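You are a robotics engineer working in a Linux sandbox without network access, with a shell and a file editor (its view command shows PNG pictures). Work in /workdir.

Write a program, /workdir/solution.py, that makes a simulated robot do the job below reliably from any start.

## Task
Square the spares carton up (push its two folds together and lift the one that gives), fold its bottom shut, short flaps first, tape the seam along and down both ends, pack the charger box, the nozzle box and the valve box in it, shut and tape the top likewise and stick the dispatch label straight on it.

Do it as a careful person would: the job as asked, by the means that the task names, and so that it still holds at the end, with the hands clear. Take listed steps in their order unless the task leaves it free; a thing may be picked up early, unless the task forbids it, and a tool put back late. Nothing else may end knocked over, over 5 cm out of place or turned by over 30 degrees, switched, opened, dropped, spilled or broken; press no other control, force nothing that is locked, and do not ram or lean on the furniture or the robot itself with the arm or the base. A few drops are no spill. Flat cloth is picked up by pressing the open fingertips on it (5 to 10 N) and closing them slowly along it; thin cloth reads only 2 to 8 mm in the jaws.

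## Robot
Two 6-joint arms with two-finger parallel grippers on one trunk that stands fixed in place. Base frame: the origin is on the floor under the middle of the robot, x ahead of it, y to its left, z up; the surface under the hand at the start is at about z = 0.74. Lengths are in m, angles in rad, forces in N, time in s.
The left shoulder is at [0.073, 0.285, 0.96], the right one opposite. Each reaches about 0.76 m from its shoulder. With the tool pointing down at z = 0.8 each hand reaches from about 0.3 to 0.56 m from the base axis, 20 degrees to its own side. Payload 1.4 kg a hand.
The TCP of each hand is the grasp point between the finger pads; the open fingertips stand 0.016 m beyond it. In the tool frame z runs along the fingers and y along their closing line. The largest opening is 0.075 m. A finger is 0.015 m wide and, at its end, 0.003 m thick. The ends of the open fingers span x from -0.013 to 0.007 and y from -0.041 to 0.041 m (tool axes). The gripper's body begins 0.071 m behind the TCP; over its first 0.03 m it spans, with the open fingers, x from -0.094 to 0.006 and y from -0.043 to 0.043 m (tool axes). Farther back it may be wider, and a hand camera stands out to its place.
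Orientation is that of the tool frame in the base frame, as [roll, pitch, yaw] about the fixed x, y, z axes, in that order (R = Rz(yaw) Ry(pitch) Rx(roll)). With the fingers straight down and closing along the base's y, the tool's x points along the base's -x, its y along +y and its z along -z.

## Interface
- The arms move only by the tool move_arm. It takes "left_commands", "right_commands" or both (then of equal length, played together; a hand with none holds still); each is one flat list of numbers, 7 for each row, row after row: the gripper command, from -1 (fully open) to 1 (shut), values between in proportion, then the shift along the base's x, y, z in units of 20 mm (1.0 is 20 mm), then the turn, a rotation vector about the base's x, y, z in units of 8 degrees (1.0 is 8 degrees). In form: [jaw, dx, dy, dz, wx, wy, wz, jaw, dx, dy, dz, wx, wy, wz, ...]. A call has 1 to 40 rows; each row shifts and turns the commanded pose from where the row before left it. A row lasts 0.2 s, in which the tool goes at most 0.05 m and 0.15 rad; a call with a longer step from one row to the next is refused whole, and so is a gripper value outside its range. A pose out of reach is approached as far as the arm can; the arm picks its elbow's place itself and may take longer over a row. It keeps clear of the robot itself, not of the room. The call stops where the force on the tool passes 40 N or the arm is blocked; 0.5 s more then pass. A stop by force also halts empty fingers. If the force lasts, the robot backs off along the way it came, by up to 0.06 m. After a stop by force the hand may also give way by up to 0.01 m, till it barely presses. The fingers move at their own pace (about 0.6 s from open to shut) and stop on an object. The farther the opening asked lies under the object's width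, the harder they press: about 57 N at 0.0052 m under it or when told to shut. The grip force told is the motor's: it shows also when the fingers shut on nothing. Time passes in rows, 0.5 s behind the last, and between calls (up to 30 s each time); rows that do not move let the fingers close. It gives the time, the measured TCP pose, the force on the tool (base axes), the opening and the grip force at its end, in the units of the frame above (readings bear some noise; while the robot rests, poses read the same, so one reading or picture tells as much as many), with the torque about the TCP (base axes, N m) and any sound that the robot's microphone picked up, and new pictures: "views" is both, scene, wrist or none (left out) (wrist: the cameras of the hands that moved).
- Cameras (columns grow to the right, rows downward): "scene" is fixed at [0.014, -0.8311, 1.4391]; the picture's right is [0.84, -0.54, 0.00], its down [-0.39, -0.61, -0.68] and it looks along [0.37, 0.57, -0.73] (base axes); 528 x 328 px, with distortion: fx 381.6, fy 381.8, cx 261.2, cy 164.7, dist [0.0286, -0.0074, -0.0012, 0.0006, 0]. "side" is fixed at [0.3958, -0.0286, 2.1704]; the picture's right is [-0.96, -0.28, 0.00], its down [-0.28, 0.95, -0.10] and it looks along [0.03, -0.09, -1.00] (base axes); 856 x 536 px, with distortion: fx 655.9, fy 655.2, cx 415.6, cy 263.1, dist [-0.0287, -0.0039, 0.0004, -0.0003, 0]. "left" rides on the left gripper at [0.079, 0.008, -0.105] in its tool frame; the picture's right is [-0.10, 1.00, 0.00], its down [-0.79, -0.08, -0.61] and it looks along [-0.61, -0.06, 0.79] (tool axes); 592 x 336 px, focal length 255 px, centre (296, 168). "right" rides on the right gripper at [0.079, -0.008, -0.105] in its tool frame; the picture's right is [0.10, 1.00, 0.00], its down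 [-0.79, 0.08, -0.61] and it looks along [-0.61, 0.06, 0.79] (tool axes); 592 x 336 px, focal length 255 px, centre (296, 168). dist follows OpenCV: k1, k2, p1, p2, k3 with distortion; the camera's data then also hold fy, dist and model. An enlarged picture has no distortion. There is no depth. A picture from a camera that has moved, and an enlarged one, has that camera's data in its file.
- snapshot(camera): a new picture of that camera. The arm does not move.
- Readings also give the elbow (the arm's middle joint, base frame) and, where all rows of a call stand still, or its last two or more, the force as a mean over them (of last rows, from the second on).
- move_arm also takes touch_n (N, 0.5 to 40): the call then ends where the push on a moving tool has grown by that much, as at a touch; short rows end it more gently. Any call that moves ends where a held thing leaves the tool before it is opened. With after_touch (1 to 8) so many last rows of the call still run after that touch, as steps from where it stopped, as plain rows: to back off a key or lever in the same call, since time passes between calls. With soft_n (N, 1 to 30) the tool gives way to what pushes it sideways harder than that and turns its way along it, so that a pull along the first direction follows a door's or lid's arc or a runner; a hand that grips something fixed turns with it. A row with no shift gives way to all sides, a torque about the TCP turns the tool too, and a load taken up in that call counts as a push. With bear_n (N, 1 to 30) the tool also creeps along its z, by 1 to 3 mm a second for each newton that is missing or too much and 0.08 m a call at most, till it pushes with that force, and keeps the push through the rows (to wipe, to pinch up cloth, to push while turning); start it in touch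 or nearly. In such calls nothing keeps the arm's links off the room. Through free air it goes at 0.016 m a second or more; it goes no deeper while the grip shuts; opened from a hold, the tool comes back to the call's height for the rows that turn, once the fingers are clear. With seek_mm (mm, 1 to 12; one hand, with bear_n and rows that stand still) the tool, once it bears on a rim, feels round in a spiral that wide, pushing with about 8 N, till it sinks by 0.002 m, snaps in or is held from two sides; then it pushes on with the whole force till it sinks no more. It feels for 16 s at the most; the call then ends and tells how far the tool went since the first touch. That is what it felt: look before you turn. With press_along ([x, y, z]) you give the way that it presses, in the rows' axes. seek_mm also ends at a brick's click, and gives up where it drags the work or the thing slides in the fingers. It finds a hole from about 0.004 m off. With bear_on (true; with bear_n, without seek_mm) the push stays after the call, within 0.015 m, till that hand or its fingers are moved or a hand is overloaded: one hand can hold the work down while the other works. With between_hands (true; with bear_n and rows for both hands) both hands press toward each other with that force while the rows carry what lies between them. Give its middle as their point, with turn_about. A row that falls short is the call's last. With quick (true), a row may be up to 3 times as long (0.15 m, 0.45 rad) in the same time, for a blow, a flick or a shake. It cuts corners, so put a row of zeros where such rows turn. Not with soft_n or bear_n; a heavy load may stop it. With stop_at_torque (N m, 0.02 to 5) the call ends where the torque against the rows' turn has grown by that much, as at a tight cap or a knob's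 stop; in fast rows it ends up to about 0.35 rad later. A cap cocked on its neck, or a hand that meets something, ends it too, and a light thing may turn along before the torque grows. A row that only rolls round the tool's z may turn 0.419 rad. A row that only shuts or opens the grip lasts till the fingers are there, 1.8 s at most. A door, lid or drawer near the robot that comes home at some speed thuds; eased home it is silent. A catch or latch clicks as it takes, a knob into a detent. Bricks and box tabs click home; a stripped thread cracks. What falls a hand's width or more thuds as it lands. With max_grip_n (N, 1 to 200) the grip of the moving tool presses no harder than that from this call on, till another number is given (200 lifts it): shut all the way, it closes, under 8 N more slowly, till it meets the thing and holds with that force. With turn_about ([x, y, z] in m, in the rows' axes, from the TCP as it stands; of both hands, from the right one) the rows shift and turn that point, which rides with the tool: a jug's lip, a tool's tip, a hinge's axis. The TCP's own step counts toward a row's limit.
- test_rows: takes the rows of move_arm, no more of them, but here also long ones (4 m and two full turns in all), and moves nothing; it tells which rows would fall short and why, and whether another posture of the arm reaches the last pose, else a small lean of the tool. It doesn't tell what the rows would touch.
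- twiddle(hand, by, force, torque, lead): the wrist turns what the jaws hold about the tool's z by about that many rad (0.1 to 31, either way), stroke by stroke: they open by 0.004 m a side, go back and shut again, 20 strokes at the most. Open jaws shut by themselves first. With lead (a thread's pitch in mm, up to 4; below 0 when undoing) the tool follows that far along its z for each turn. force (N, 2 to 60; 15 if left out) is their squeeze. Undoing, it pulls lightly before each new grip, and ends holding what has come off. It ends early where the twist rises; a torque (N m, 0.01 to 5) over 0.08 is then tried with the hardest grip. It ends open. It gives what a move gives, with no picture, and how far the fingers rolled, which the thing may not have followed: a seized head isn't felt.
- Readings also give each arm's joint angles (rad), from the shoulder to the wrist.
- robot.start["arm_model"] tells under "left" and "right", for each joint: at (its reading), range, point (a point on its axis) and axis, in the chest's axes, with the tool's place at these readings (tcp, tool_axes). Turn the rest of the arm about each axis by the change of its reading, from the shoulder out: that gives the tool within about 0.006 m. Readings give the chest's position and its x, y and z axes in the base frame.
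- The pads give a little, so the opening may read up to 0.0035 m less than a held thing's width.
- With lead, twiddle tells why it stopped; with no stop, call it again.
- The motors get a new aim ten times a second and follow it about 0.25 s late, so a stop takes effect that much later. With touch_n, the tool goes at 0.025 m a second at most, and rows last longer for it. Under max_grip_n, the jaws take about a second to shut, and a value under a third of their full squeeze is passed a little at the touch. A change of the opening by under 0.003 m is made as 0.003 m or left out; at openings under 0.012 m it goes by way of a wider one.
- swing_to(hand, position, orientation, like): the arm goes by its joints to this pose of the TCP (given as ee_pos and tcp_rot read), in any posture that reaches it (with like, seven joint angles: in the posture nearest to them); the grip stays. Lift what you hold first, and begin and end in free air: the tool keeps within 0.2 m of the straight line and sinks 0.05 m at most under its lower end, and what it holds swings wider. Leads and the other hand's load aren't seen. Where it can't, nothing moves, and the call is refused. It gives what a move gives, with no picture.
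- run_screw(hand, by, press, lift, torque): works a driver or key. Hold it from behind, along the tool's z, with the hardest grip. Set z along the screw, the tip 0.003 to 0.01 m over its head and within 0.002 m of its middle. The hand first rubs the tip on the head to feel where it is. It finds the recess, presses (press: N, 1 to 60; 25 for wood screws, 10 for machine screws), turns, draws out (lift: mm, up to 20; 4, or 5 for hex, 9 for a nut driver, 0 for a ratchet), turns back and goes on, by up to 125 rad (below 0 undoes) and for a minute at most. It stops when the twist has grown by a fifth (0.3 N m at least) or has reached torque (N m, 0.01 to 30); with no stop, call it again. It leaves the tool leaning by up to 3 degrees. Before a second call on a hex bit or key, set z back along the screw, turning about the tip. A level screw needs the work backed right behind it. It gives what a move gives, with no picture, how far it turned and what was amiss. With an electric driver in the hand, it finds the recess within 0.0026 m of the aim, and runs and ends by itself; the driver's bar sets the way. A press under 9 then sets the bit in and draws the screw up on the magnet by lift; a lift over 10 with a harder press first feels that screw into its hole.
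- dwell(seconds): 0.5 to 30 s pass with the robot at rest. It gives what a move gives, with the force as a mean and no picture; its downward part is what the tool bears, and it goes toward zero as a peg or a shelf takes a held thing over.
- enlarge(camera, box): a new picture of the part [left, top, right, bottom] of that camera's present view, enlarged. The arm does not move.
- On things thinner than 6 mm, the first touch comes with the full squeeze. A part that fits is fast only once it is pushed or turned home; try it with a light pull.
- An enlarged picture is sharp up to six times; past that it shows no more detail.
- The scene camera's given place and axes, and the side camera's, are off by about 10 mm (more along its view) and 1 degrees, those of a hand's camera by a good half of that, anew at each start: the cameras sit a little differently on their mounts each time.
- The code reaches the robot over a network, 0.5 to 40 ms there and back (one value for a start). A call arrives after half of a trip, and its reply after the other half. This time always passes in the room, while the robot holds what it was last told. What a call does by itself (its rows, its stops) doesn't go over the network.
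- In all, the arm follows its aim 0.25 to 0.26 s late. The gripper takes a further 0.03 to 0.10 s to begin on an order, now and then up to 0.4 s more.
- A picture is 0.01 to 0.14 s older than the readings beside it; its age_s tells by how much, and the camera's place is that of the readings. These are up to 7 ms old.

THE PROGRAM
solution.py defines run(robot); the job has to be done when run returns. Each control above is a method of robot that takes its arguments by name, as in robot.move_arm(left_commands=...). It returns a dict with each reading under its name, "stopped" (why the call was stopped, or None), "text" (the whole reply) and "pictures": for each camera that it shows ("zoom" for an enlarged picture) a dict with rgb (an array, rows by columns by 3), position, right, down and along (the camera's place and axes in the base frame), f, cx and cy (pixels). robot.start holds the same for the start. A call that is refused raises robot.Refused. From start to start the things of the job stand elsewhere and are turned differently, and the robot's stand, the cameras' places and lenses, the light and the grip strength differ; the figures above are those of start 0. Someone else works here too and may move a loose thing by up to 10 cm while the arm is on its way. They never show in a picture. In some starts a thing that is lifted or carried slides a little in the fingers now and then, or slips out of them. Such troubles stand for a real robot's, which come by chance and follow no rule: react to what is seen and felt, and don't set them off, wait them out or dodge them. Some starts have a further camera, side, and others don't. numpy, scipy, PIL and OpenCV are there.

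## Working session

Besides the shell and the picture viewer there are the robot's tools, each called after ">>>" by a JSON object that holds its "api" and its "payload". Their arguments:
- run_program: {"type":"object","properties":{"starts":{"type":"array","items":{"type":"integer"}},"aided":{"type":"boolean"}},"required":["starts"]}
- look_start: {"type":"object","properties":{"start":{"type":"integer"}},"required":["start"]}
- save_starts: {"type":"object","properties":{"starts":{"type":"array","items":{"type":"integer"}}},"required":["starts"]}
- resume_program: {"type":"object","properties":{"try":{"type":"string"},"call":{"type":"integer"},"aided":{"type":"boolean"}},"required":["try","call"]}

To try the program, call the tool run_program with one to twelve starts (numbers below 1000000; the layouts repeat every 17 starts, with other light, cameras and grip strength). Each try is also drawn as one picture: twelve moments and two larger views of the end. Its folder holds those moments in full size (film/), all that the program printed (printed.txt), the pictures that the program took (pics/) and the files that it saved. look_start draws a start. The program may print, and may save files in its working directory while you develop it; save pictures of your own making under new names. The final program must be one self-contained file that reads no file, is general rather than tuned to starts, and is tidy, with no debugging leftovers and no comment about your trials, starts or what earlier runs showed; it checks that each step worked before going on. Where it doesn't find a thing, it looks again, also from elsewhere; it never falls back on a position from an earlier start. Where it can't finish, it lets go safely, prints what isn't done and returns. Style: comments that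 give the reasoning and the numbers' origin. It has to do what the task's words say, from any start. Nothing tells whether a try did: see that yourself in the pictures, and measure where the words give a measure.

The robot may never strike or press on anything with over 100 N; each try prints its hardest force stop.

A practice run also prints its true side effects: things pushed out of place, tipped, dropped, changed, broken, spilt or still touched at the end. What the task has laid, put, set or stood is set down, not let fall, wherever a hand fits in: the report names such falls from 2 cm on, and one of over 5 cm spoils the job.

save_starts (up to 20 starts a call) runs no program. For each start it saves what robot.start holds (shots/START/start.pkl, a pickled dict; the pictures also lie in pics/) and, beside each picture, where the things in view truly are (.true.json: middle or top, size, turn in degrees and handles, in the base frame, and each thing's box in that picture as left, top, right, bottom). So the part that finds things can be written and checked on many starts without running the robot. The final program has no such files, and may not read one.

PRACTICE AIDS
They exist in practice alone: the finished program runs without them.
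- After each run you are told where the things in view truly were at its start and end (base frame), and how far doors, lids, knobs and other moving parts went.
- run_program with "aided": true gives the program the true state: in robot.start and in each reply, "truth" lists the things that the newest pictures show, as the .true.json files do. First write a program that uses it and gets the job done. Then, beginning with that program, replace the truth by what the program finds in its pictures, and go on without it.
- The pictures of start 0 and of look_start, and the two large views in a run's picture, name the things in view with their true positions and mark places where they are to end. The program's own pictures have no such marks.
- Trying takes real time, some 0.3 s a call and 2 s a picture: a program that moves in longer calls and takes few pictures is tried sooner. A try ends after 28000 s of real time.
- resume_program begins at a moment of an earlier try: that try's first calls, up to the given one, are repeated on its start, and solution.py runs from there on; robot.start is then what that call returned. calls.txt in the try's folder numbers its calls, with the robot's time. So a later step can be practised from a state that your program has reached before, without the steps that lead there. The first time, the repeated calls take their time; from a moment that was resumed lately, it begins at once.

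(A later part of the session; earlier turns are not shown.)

```bash
cd /workdir; wc -l src/*.py dev/*.py; cat src/a_base.py
```

```text
   106 src/a_base.py
   341 src/b_arm.py
   248 src/c_vision.py
   145 src/d_things.py
   213 src/e_look.py
   148 dev/base.py
    45 dev/calfit.py
    43 dev/calfit2.py
    52 dev/camfit.py
    17 dev/dry.py
    21 dev/fake.py
    26 dev/fiterr.py
    33 dev/fitkin.py
    29 dev/geom.py
    42 dev/h.py
    38 dev/kin.py
    26 dev/layouts.py
    23 dev/off.py
    17 dev/ortho.py
   255 dev/rig2.py
    23 dev/search1.py
    24 dev/search2.py
    25 dev/search3.py
    23 dev/search4.py
    30 dev/search5.py
    23 dev/search6.py
    12 dev/search7.py
    14 dev/sheet.py
    27 dev/sph.py
    16 dev/survey.py
    12 dev/t1.py
    13 dev/t2.py
  2110 total
import cv2
import numpy as np
from scipy.ndimage import map_coordinates
from scipy.spatial import ConvexHull
from scipy.spatial.transform import Rotation

X, Y, Z = np.eye(3)
TABLE = 0.74                    # height of the work surface; the arms are calibrated against it
HANDS = ("left", "right")


class Trouble(Exception):
    """A step did not work out."""


# ---------------------------------------------------------------------------------------------
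# Small geometry. Lengths are in m; angles are in degrees, except joint angles and rotation vectors.
# ---------------------------------------------------------------------------------------------

def vec(*values):
    return np.array(values, float)


def norm(v):
    return np.linalg.norm(v, axis=-1)


def unit(v):
    return np.asarray(v, float) / norm(v)[..., None]


def sin(degrees):
    return np.sin(np.radians(degrees))


def cos(degrees):
    return np.cos(np.radians(degrees))


def wrap(degrees, period=360):
    return (degrees + period / 2) % period - period / 2


def bearing(v):
    return np.degrees(np.arctan2(v[1], v[0]))


def heading(yaw):
    return vec(cos(yaw), sin(yaw), 0)


def spin(axis, radians):
    """Rotation matrices about a unit axis, for one angle or an array of them."""
    x, y, z = axis
    k = np.array([[0, -z, y], [z, 0, -x], [-y, x, 0]])
    a = np.asarray(radians, float)[..., None, None]
    return np.eye(3) + np.sin(a) * k + (1 - np.cos(a)) * (k @ k)


def turn(axis, degrees):
    return spin(unit(axis), np.radians(degrees))


def rotvec(R):
    return Rotation.from_matrix(R).as_rotvec()


def matrix(v):
    return Rotation.from_rotvec(v).as_matrix()


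def frame(z, x):
    """Axes (as columns) with this z, and x as near as can be to the one given."""
    z = unit(z)
    x = unit(x - z * (x @ z))
    return np.column_stack([x, np.cross(z, x), z])


def beads(a, b, ra, rb, n):
    """A row of n spheres [x, y, z, radius] from a to b."""
    return np.linspace([*a, ra], [*b, rb], n)


SIGNS = np.array([[i, j, k] for i in (-1, 1) for j in (-1, 1) for k in (-1, 1)])


class Block:
    """An oriented box: an obstacle for the planner, and a part of a model for the cameras."""

    def __init__(self, centre, axes, size):
        self.centre, self.axes, self.half = np.asarray(centre, float), axes, np.asarray(size, float) / 2

    def corners(self):
        return self.centre + (SIGNS * self.half) @ self.axes.T

    def gap(self, spheres):
        d = np.abs((spheres[..., :3] - self.centre) @ self.axes) - self.half
        return norm(np.maximum(d, 0)) + np.minimum(d.max(-1), 0) - spheres[..., 3]

    def spheres(self, radius):
        """Spheres that fill the block, for when a hand carries it."""
        reach = np.maximum(self.half - 0.7 * radius, 0)
        grid = np.meshgrid(*[np.linspace(-r, r, int(np.ceil(1.4 * r / radius)) + 1) for r in reach])
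        points = self.centre + np.stack(grid, -1).reshape(-1, 3) @ self.axes.T
        return np.c_[points, np.full(len(points), radius)]
```

```bash
cd /workdir; cat src/b_arm.py
```

```text
# ---------------------------------------------------------------------------------------------
# The arms
# ---------------------------------------------------------------------------------------------

# Joint ranges and link lengths as robot.start["arm_model"] gives them (its third joint is a dummy).
RANGE = np.array([[-2.583, 3.019], [-1.535, 2.059], [0.035, 3.054], [-1.535, 1.535], [0.035, 3.106], [-2.059, 2.059]])
MOUNT, SHOULDER, UPPER, FORE, WRIST, HAND = vec(0.06, 0.3, 0.96), 0.02, 0.264, vec(0.245, 0, 0.06), 0.074, vec(0.1663, 0, -0.044)
TOOL_AXES = np.column_stack([-Z, Y, X])
TIP = 0.016                     # the fingertips stand this far beyond the TCP
OPEN = 0.075
# Each joint acts as a spring with dry friction: it stops short of its aim by LAG (rad) and gives
# way by torque / STIFFNESS. Both follow from commanded against measured angles.
LAG = vec(0.006, 0.013, 0.013, 0.017, 0.017, 0.016)
STIFFNESS = vec(80, 80, 80, 10, 10, 10)
# Spread of what the readings do not show: the arm's mounting (shift, tilt), the zeros of its
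# joints, and its camera's mounting (shift, tilt). These 18 numbers are found anew at each start.
ERROR_SPREAD = np.repeat([0.007, 0.02, 0.03, 0.03, 0.005, 0.01], 3)


def hand_spheres(opening):
    """The hand in tool axes: two wedge-shaped fingers, the body, and the camera on its stalk."""
    rows = []
    for s in (1, -1):
        y = s * opening / 2
        rows += [beads((-0.003, y + s * 0.002, 0.010), (-0.004, y + s * 0.011, -0.06), 0.008, 0.013, 6),
                 beads((-0.02, y + s * 0.005, -0.005), (-0.078, y + s * 0.011, -0.065), 0.007, 0.013, 5),
                 beads((-0.025, y + s * 0.008, -0.035), (-0.04, y + s * 0.011, -0.06), 0.012, 0.016, 2)]
    rows += [beads((x, -0.04, -0.088), (x, 0.04, -0.088), 0.021, 0.021, 3) for x in (-0.075, -0.044, -0.012)]
    rows += [beads((-0.044, 0, -0.12), (-0.044, 0, -0.166), 0.038, 0.04, 3),
             beads((0.01, 0, -0.112), (0.06, 0, -0.112), 0.01, 0.01, 4), [[0.087, 0, -0.112, 0.026]]]
    return np.vstack(rows)


class Way:
    """A waypoint: the TCP's true pose, the jaws' opening (None keeps it) and the force to push with."""

    def __init__(self, p, R, jaw=None, push=(0, 0, 0)):
        self.p, self.R, self.jaw, self.push = np.asarray(p, float), R, jaw, np.asarray(push, float)

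    def shifted(self, by, jaw=None):
        return Way(self.p + by, self.R, self.jaw if jaw is None else jaw)

    def back(self, distance, jaw=None):
        return self.shifted(-self.R[:, 2] * distance, jaw)


def tip_at(point, R, jaw=None, push=(0, 0, 0)):
    return Way(point - R[:, 2] * TIP, R, jaw, push)


def pointing(toward, tilt, roll=0):
    """Tool axes with the fingers tilted from straight down toward a bearing. At roll 0 the camera is on the low side."""
    return frame(heading(toward) * sin(tilt) - Z * cos(tilt), -heading(toward) * cos(tilt) - Z * sin(tilt)) @ turn(Z, roll)


class Arm:
    """Kinematics of one arm, and what is known of its state."""

    def __init__(self, name):
        self.name = name
        self.side = 1 if name == "right" else -1
        self.mount = MOUNT * vec(1, -self.side, 1)
        self.error = np.zeros(18)
        self.q = self.aim = self.command = None     # measured joints, wanted joints, last commanded pose
        self.width = self.jaw = OPEN                # measured and wanted opening
        self.drift = np.zeros(6)                    # which way each joint last went, -1 to 1
        self.bias = np.zeros(6)                     # what is left of the joints' lag, near one pose
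        self.push = np.zeros(3)
        self.let_go()

    def let_go(self):
        """Forget the held thing: its spheres, its weight (N) and middle, and the point that pushes (tool axes)."""
        self.cargo, self.weight, self.weight_at, self.point = np.zeros((0, 4)), 0.0, np.zeros(3), Z * TIP

    def chain(self, q):
        """TCP, tool axes, and the joints' places and axes as the readings have them; q may be a stack."""
        s = self.side
        q = np.moveaxis(np.asarray(q, float), -1, 0)
        R1 = spin(Z, s * q[0])
        R2, R3, R4 = (R1 @ spin(Y, a) for a in np.cumsum([q[1], q[2] - np.pi / 2, q[3]], axis=0))
        R5 = R4 @ spin(Z, -s * (q[4] - np.pi / 2))
        R6 = R5 @ spin(X, s * q[5])
        shoulder = self.mount + R1[..., 0] * SHOULDER
        elbow = shoulder + R2[..., 2] * UPPER
        wrist = elbow + R3 @ FORE
        knuckle = wrist + R4[..., 0] * WRIST
        places = np.stack([self.mount + 0 * elbow, shoulder, elbow, wrist, knuckle, knuckle], -2)
        axes = np.stack([s * R1[..., 2], R1[..., 1], R1[..., 1], R1[..., 1], -s * R4[..., 2], s * R5[..., 0]], -2)
        return knuckle + R6 @ HAND, R6 @ TOOL_AXES, places, axes

    def solve(self, p, R):
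        """Inverse of chain (elbow up): the joint angles, and how much reach is to spare."""
        s, fore = self.side, norm(FORE)
        knuckle = p - R @ TOOL_AXES.T @ HAND - self.mount
        pan = np.arctan2(knuckle[1], knuckle[0])
        R6 = spin(Z, -pan) @ R @ TOOL_AXES.T
        pitch = (np.arctan2(-R6[2, 0], R6[0, 0]) + 2) % (2 * np.pi) - 2
        yaw = np.arcsin(np.clip(R6[1, 0], -1, 1))
        rest = spin(Z, -yaw) @ spin(Y, -pitch) @ R6
        out, up = norm(knuckle[:2]) - SHOULDER - WRIST * np.cos(pitch), knuckle[2] + WRIST * np.sin(pitch)
        span = np.hypot(out, up)
        bend = np.arccos(np.clip((span ** 2 - UPPER ** 2 - fore ** 2) / (2 * UPPER * fore), -1, 1))
        q2 = np.arctan2(out, up) - np.arctan2(fore * np.sin(bend), UPPER + fore * np.cos(bend))
        q3 = bend + np.arctan2(FORE[2], FORE[0])
        q = vec(s * pan, q2, q3, pitch - q2 - q3 + np.pi / 2, np.pi / 2 - s * yaw, s * np.arctan2(rest[2, 1], rest[1, 1]))
        return q, UPPER + fore - span

    def true(self, q=None, error=None):
        """Where the TCP, the tool axes and the joints truly are at these readings."""
        e = self.error if error is None else error
        p, R, places, _ = self.chain((self.q if q is None else q) + e[6:12])
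        tilt, origin = matrix(e[3:6]), self.mount + e[:3]
        return origin + (p - self.mount) @ tilt.T, tilt @ R, origin + (places - self.mount) @ tilt.T

    def joints(self, way):
        """The readings at which the TCP is truly at way, and the reach to spare."""
        tilt = matrix(self.error[3:6])
        q, spare = self.solve(self.mount + (way.p - self.mount - self.error[:3]) @ tilt, tilt.T @ way.R)
        return q - self.error[6:12], spare

    def ease(self, q, spare=1.0):
        """How far (rad) a posture is from the joints' ends; below 0 it cannot be taken.
        Near its ends the fifth joint folds the hand against the wrist, so it keeps 0.25 more."""
        margin = np.minimum(q - RANGE[:, 0], RANGE[:, 1] - q) - vec(0, 0, 0, 0, 0.25, 0)
        return np.minimum(margin.min(-1), 10 * spare)

    def here(self, jaw=None):
        """The pose that the hand was last sent to."""
        return Way(*self.true(self.aim)[:2], jaw)

    def spheres(self, q=None, opening=None, laden=True):
        """The arm as spheres: 15 from the shoulder to the wrist, then the hand and what it holds."""
        p, R, places = self.true(q)
        hand = np.vstack([hand_spheres(self.width if opening is None else opening), self.cargo[:None if laden else 0]])
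        mix = np.vstack([np.linspace(np.eye(6)[i], np.eye(6)[i + 1], n) for i, n in ((1, 5), (2, 7), (3, 3))])
        radii = np.r_[np.linspace(0.055, 0.05, 5), np.linspace(0.048, 0.04, 7), [0.042] * 3, hand[:, 3]]
        centres = np.concatenate([mix @ places, p[..., None, :] + hand[:, :3] @ np.swapaxes(R, -1, -2)], -2)
        return np.concatenate([centres, np.broadcast_to(radii[:, None], centres.shape[:-1] + (1,))], -1)

    def levers(self, q, point):
        """Joint torques per newton (6 x 3) for a force at this point of the tool."""
        p, R, places, axes = self.chain(q)
        return np.cross(axes, p + R @ point - places)

    def sag(self, q):
        return LAG * self.drift + self.bias + self.levers(q, self.weight_at) @ Z * self.weight / STIFFNESS

    def command_for(self, q, push):
        """The pose to ask for so that the soft joints come to rest at q and push with that force."""
        self.drift = np.clip(self.drift + (q - self.aim) / 0.003, -1, 1)
        self.aim, self.push = q, push
        q = q + self.sag(q) + self.levers(q, self.point) @ push / STIFFNESS
        return self.chain(np.clip(q, RANGE[:, 0] + 0.005, RANGE[:, 1] - 0.005))[:2]

    def felt(self):
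        """The force that the tool exerts, from how far the joints stay behind their command."""
        torque = (self.solve(*self.command)[0] - self.q - self.sag(self.q)) * STIFFNESS
        doubt = LAG * STIFFNESS
        return np.linalg.lstsq(self.levers(self.q, self.point) / doubt[:, None], torque / doubt, rcond=None)[0]

    def miss(self):
        """From where the tool's pushing point should be to where it is."""
        (p, R, _), (p0, R0, _) = self.true(), self.true(self.aim)
        return p + R @ self.point - p0 - R0 @ self.point


def sphere_gap(a, b):
    """Least gap between each set of spheres in the stack a and the spheres b."""
    square = (a[..., :3] ** 2).sum(-1)[..., None] + (b[..., :3] ** 2).sum(-1)[..., None, :] \
        - 2 * a[..., :3] @ np.swapaxes(b[..., :3], -1, -2)
    return (np.sqrt(np.maximum(square, 0)) - a[..., 3:] - b[..., None, :, 3]).min((-1, -2))


class Rig:
    """Moves both arms along true poses, and finds ways round obstacles."""

    def __init__(self, robot):
        self.robot = robot
        self.arms = {name: Arm(name) for name in HANDS}
        self.heard = ""
        self.random = np.random.default_rng(0)
        self.read(robot.start)
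        self.restart()

    def read(self, reply):
        for name, arm in self.arms.items():
            if name + "_ee_pos" in reply:
                R = Rotation.from_euler("xyz", reply[name + "_tcp_rot"]).as_matrix()
                arm.q = arm.solve(np.array(reply[name + "_ee_pos"]), R)[0]
                arm.width = reply[name + "_gripper_width"]

    def restart(self):
        """At the start and after a stop, both hands' commands begin from the measured poses."""
        for arm in self.arms.values():
            arm.aim, arm.command = arm.q, arm.chain(arm.q)[:2]
            arm.drift, arm.bias, arm.push = np.zeros(6), np.zeros(6), np.zeros(3)

    def call(self, control, **arguments):
        try:
            reply = getattr(self.robot, control)(**arguments)
        except self.robot.Refused as refusal:
            raise Trouble(f"{control} was refused: {refusal}")
        self.read(reply)
        self.heard += reply["text"]
        return reply

    def play(self, tracks, **options):
        """Send tracks of (joints, opening, push), one sample for each 0.2 s, as rows of move_arm."""
        count = len(next(iter(tracks.values())))
        rows = {name: [] for name in tracks}
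        for i in range(count):
            steps = {}
            for name, track in tracks.items():
                arm = self.arms[name]
                q, arm.jaw, push = track[i]
                before, arm.command = arm.command, arm.command_for(q, push)
                steps[name] = arm.command[0] - before[0], rotvec(arm.command[1] @ before[1].T)
            # A row may go 0.05 m and 0.15 rad; its units are 20 mm and 8 degrees.
            parts = int(max(max(norm(d) / 0.049, norm(r) / 0.148) for d, r in steps.values())) + 1
            for name, (d, r) in steps.items():
                rows[name] += [[1 - 2 * self.arms[name].jaw / OPEN, *(d / parts / 0.02), *(r / parts / np.radians(8))]] * parts
            if i == count - 1 or len(rows[name]) > 35:
                reply = self.call("move_arm", **{n + "_commands": np.ravel(r).tolist() for n, r in rows.items()}, **options)
                rows = {name: [] for name in tracks}
                if reply["stopped"]:
                    self.restart()
                    raise Trouble("a move was stopped: " + reply["stopped"])

    def move(self, speed=0.1, swivel=35, wait=0, **ways):
        """Straight moves through waypoints (left=..., right=...), the hands keeping step with each other."""
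        ways = {name: way if isinstance(way, list) else [way] for name, way in ways.items()}
        last = {name: Way(*self.arms[name].true(self.arms[name].aim)[:2], self.arms[name].jaw, self.arms[name].push)
                for name in ways}
        tracks = {name: [] for name in ways}
        for i in range(max(map(len, ways.values()))):
            legs = {name: (last[name], way[min(i, len(way) - 1)]) for name, way in ways.items()}
            seconds = max(max(norm(b.p - a.p) / speed, np.degrees(norm(rotvec(b.R @ a.R.T))) / swivel, norm(b.push - a.push) / 20)
                          for a, b in legs.values())
            count = int(seconds / 0.2 - 1e-6) + 1
            for name, (a, b) in legs.items():
                arm, jaw = self.arms[name], a.jaw if b.jaw is None else b.jaw
                for f in np.arange(1, count + 1) / count:
                    q, spare = arm.joints(Way(a.p + f * (b.p - a.p), matrix(f * rotvec(b.R @ a.R.T)) @ a.R))
                    if arm.ease(q, spare) < -0.15:
                        raise Trouble(f"the {name} arm cannot reach {np.round(b.p, 2)}")
                    tracks[name].append((q, jaw, a.push + f * (b.push - a.push)))
                last[name] = Way(b.p, b.R, jaw, b.push)
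        self.play({name: track + track[-1:] * round(wait / 0.2) for name, track in tracks.items()})

    def grip(self, name, opening, force=200):
        """Work the jaws of a hand that stands still; gives the opening reached."""
        arm = self.arms[name]
        self.play({name: [(arm.aim, opening, arm.push)] * 4}, max_grip_n=force)
        return arm.width

    def trim(self, *names):
        """Take out what friction has left of the error, before fine work near this pose."""
        for name in names:
            arm = self.arms[name]
            short = arm.aim - arm.q
            # A joint that has to go back must first cross its friction band.
            back = (np.abs(short) > 0.004) & (short * arm.drift < 0)
            arm.drift[back] = np.sign(short[back])
            arm.bias += short * np.where(back, 0.5, 1)
        self.play({name: [(self.arms[name].aim, self.arms[name].jaw, self.arms[name].push)] for name in names})

    def clearance(self, name, q, blocks, opening=None, touched=None):
        """Least gap, for a stack of postures, to the table, the blocks, the arm's own links and the other arm.
        For work on the blocks in touched, the fingers' last 3 cm may touch those and the table, and the other arm is left out."""
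        arm = self.arms[name]
        body = spheres = arm.spheres(q, opening)
        gaps = [block.gap(spheres).min(-1) for block in blocks] + [sphere_gap(spheres[..., 15:, :], spheres[..., :9, :])]
        if touched is None:
            gaps.append(sphere_gap(spheres, self.arms[HANDS[name == "left"]].spheres()))
        else:
            body = np.delete(spheres, 15 + np.flatnonzero(hand_spheres(0)[:, 2] > TIP - 0.04), axis=-2)
            gaps += [block.gap(body).min(-1) for block in touched]
        return np.min(gaps + [(body[..., 2] - body[..., 3]).min(-1) - TABLE], axis=0)

    def route(self, name, goal, blocks, opening):
        """Joint postures from here to goal that keep 25 mm clear; nearer only where the ends are."""
        arm = self.arms[name]
        ends = np.array([arm.aim, goal])
        end_gap = self.clearance(name, ends, blocks, opening)

        def free(a, b):
            q = np.linspace(a, b, int(np.abs(b - a).max() / 0.04) + 2)
            wanted = (end_gap - 0.004 + 0.04 * np.abs(q[:, None] - ends).max(-1)).min(-1)
            return (self.clearance(name, q, blocks, opening) >= np.minimum(wanted, 0.025)).all()

        if free(*ends):
            return list(ends)
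        # Two trees of postures grow from the ends till they meet; then corners are cut.
        trees = [[(q, None)] for q in ends]
        for i in range(1500):
            tree, facing = trees[i % 2], trees[1 - i % 2]
            target = np.clip(ends[i % 2] + self.random.normal(0, self.random.choice([0.2, 0.5, 1.0]), 6), *RANGE.T)
            near = min(tree, key=lambda node: norm(node[0] - target))
            q = near[0] + (target - near[0]) * min(1, 0.6 / norm(target - near[0]))
            if arm.ease(q) < 0.1 or not free(near[0], q):
                continue
            tree.append((q, near))
            met = min(facing, key=lambda node: norm(node[0] - q))
            if free(q, met[0]):
                break
        else:
            raise Trouble(f"no free way for the {name} arm")
        path = []
        for node in (tree[-1], met)[::1 - 2 * (i % 2)]:
            path.reverse()
            while node:
                path.append(node[0])
                node = node[1]
        for _ in range(60):
            if len(path) > 2:
                i, j = np.sort(self.random.choice(len(path) - 1, 2, replace=False))
                a, b = (path[k] + (path[k + 1] - path[k]) * self.random.random() for k in (i, j))
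                if free(a, b):
                    path[i + 1:j + 1] = [a, b]
        return path

    def travel(self, name, goal, blocks, jaw=None, pace=1.0):
        """Go through free air to a waypoint or a posture."""
        arm = self.arms[name]
        if isinstance(goal, Way):
            jaw = goal.jaw if jaw is None else jaw
            goal, spare = arm.joints(goal)
            if arm.ease(goal, spare) < -0.15:
                raise Trouble(f"the {name} arm cannot reach its goal")
        jaw = arm.jaw if jaw is None else jaw
        path = self.route(name, goal, blocks, max(jaw, arm.width))
        dense = np.vstack([np.linspace(a, b, 20) for a, b in zip(path, path[1:])])
        p, R = arm.chain(dense)[:2]
        # 0.2 m/s and 0.65 rad/s stay within what a row allows.
        seconds = np.r_[0, np.cumsum(np.maximum(norm(np.diff(p, axis=0)) / 0.2, norm(rotvec(R[1:] @ np.swapaxes(R[:-1], 1, 2))) / 0.65))] / pace
        times = np.linspace(0, seconds[-1], int(seconds[-1] / 0.2) + 2)[1:]
        arm.bias = np.zeros(6)
        track = [(q, jaw, np.zeros(3)) for q in np.column_stack([np.interp(times, seconds, c) for c in dense.T])]
        self.play({name: track + track[-1:] * 3})       # the arm takes 0.6 s more to come to rest
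```

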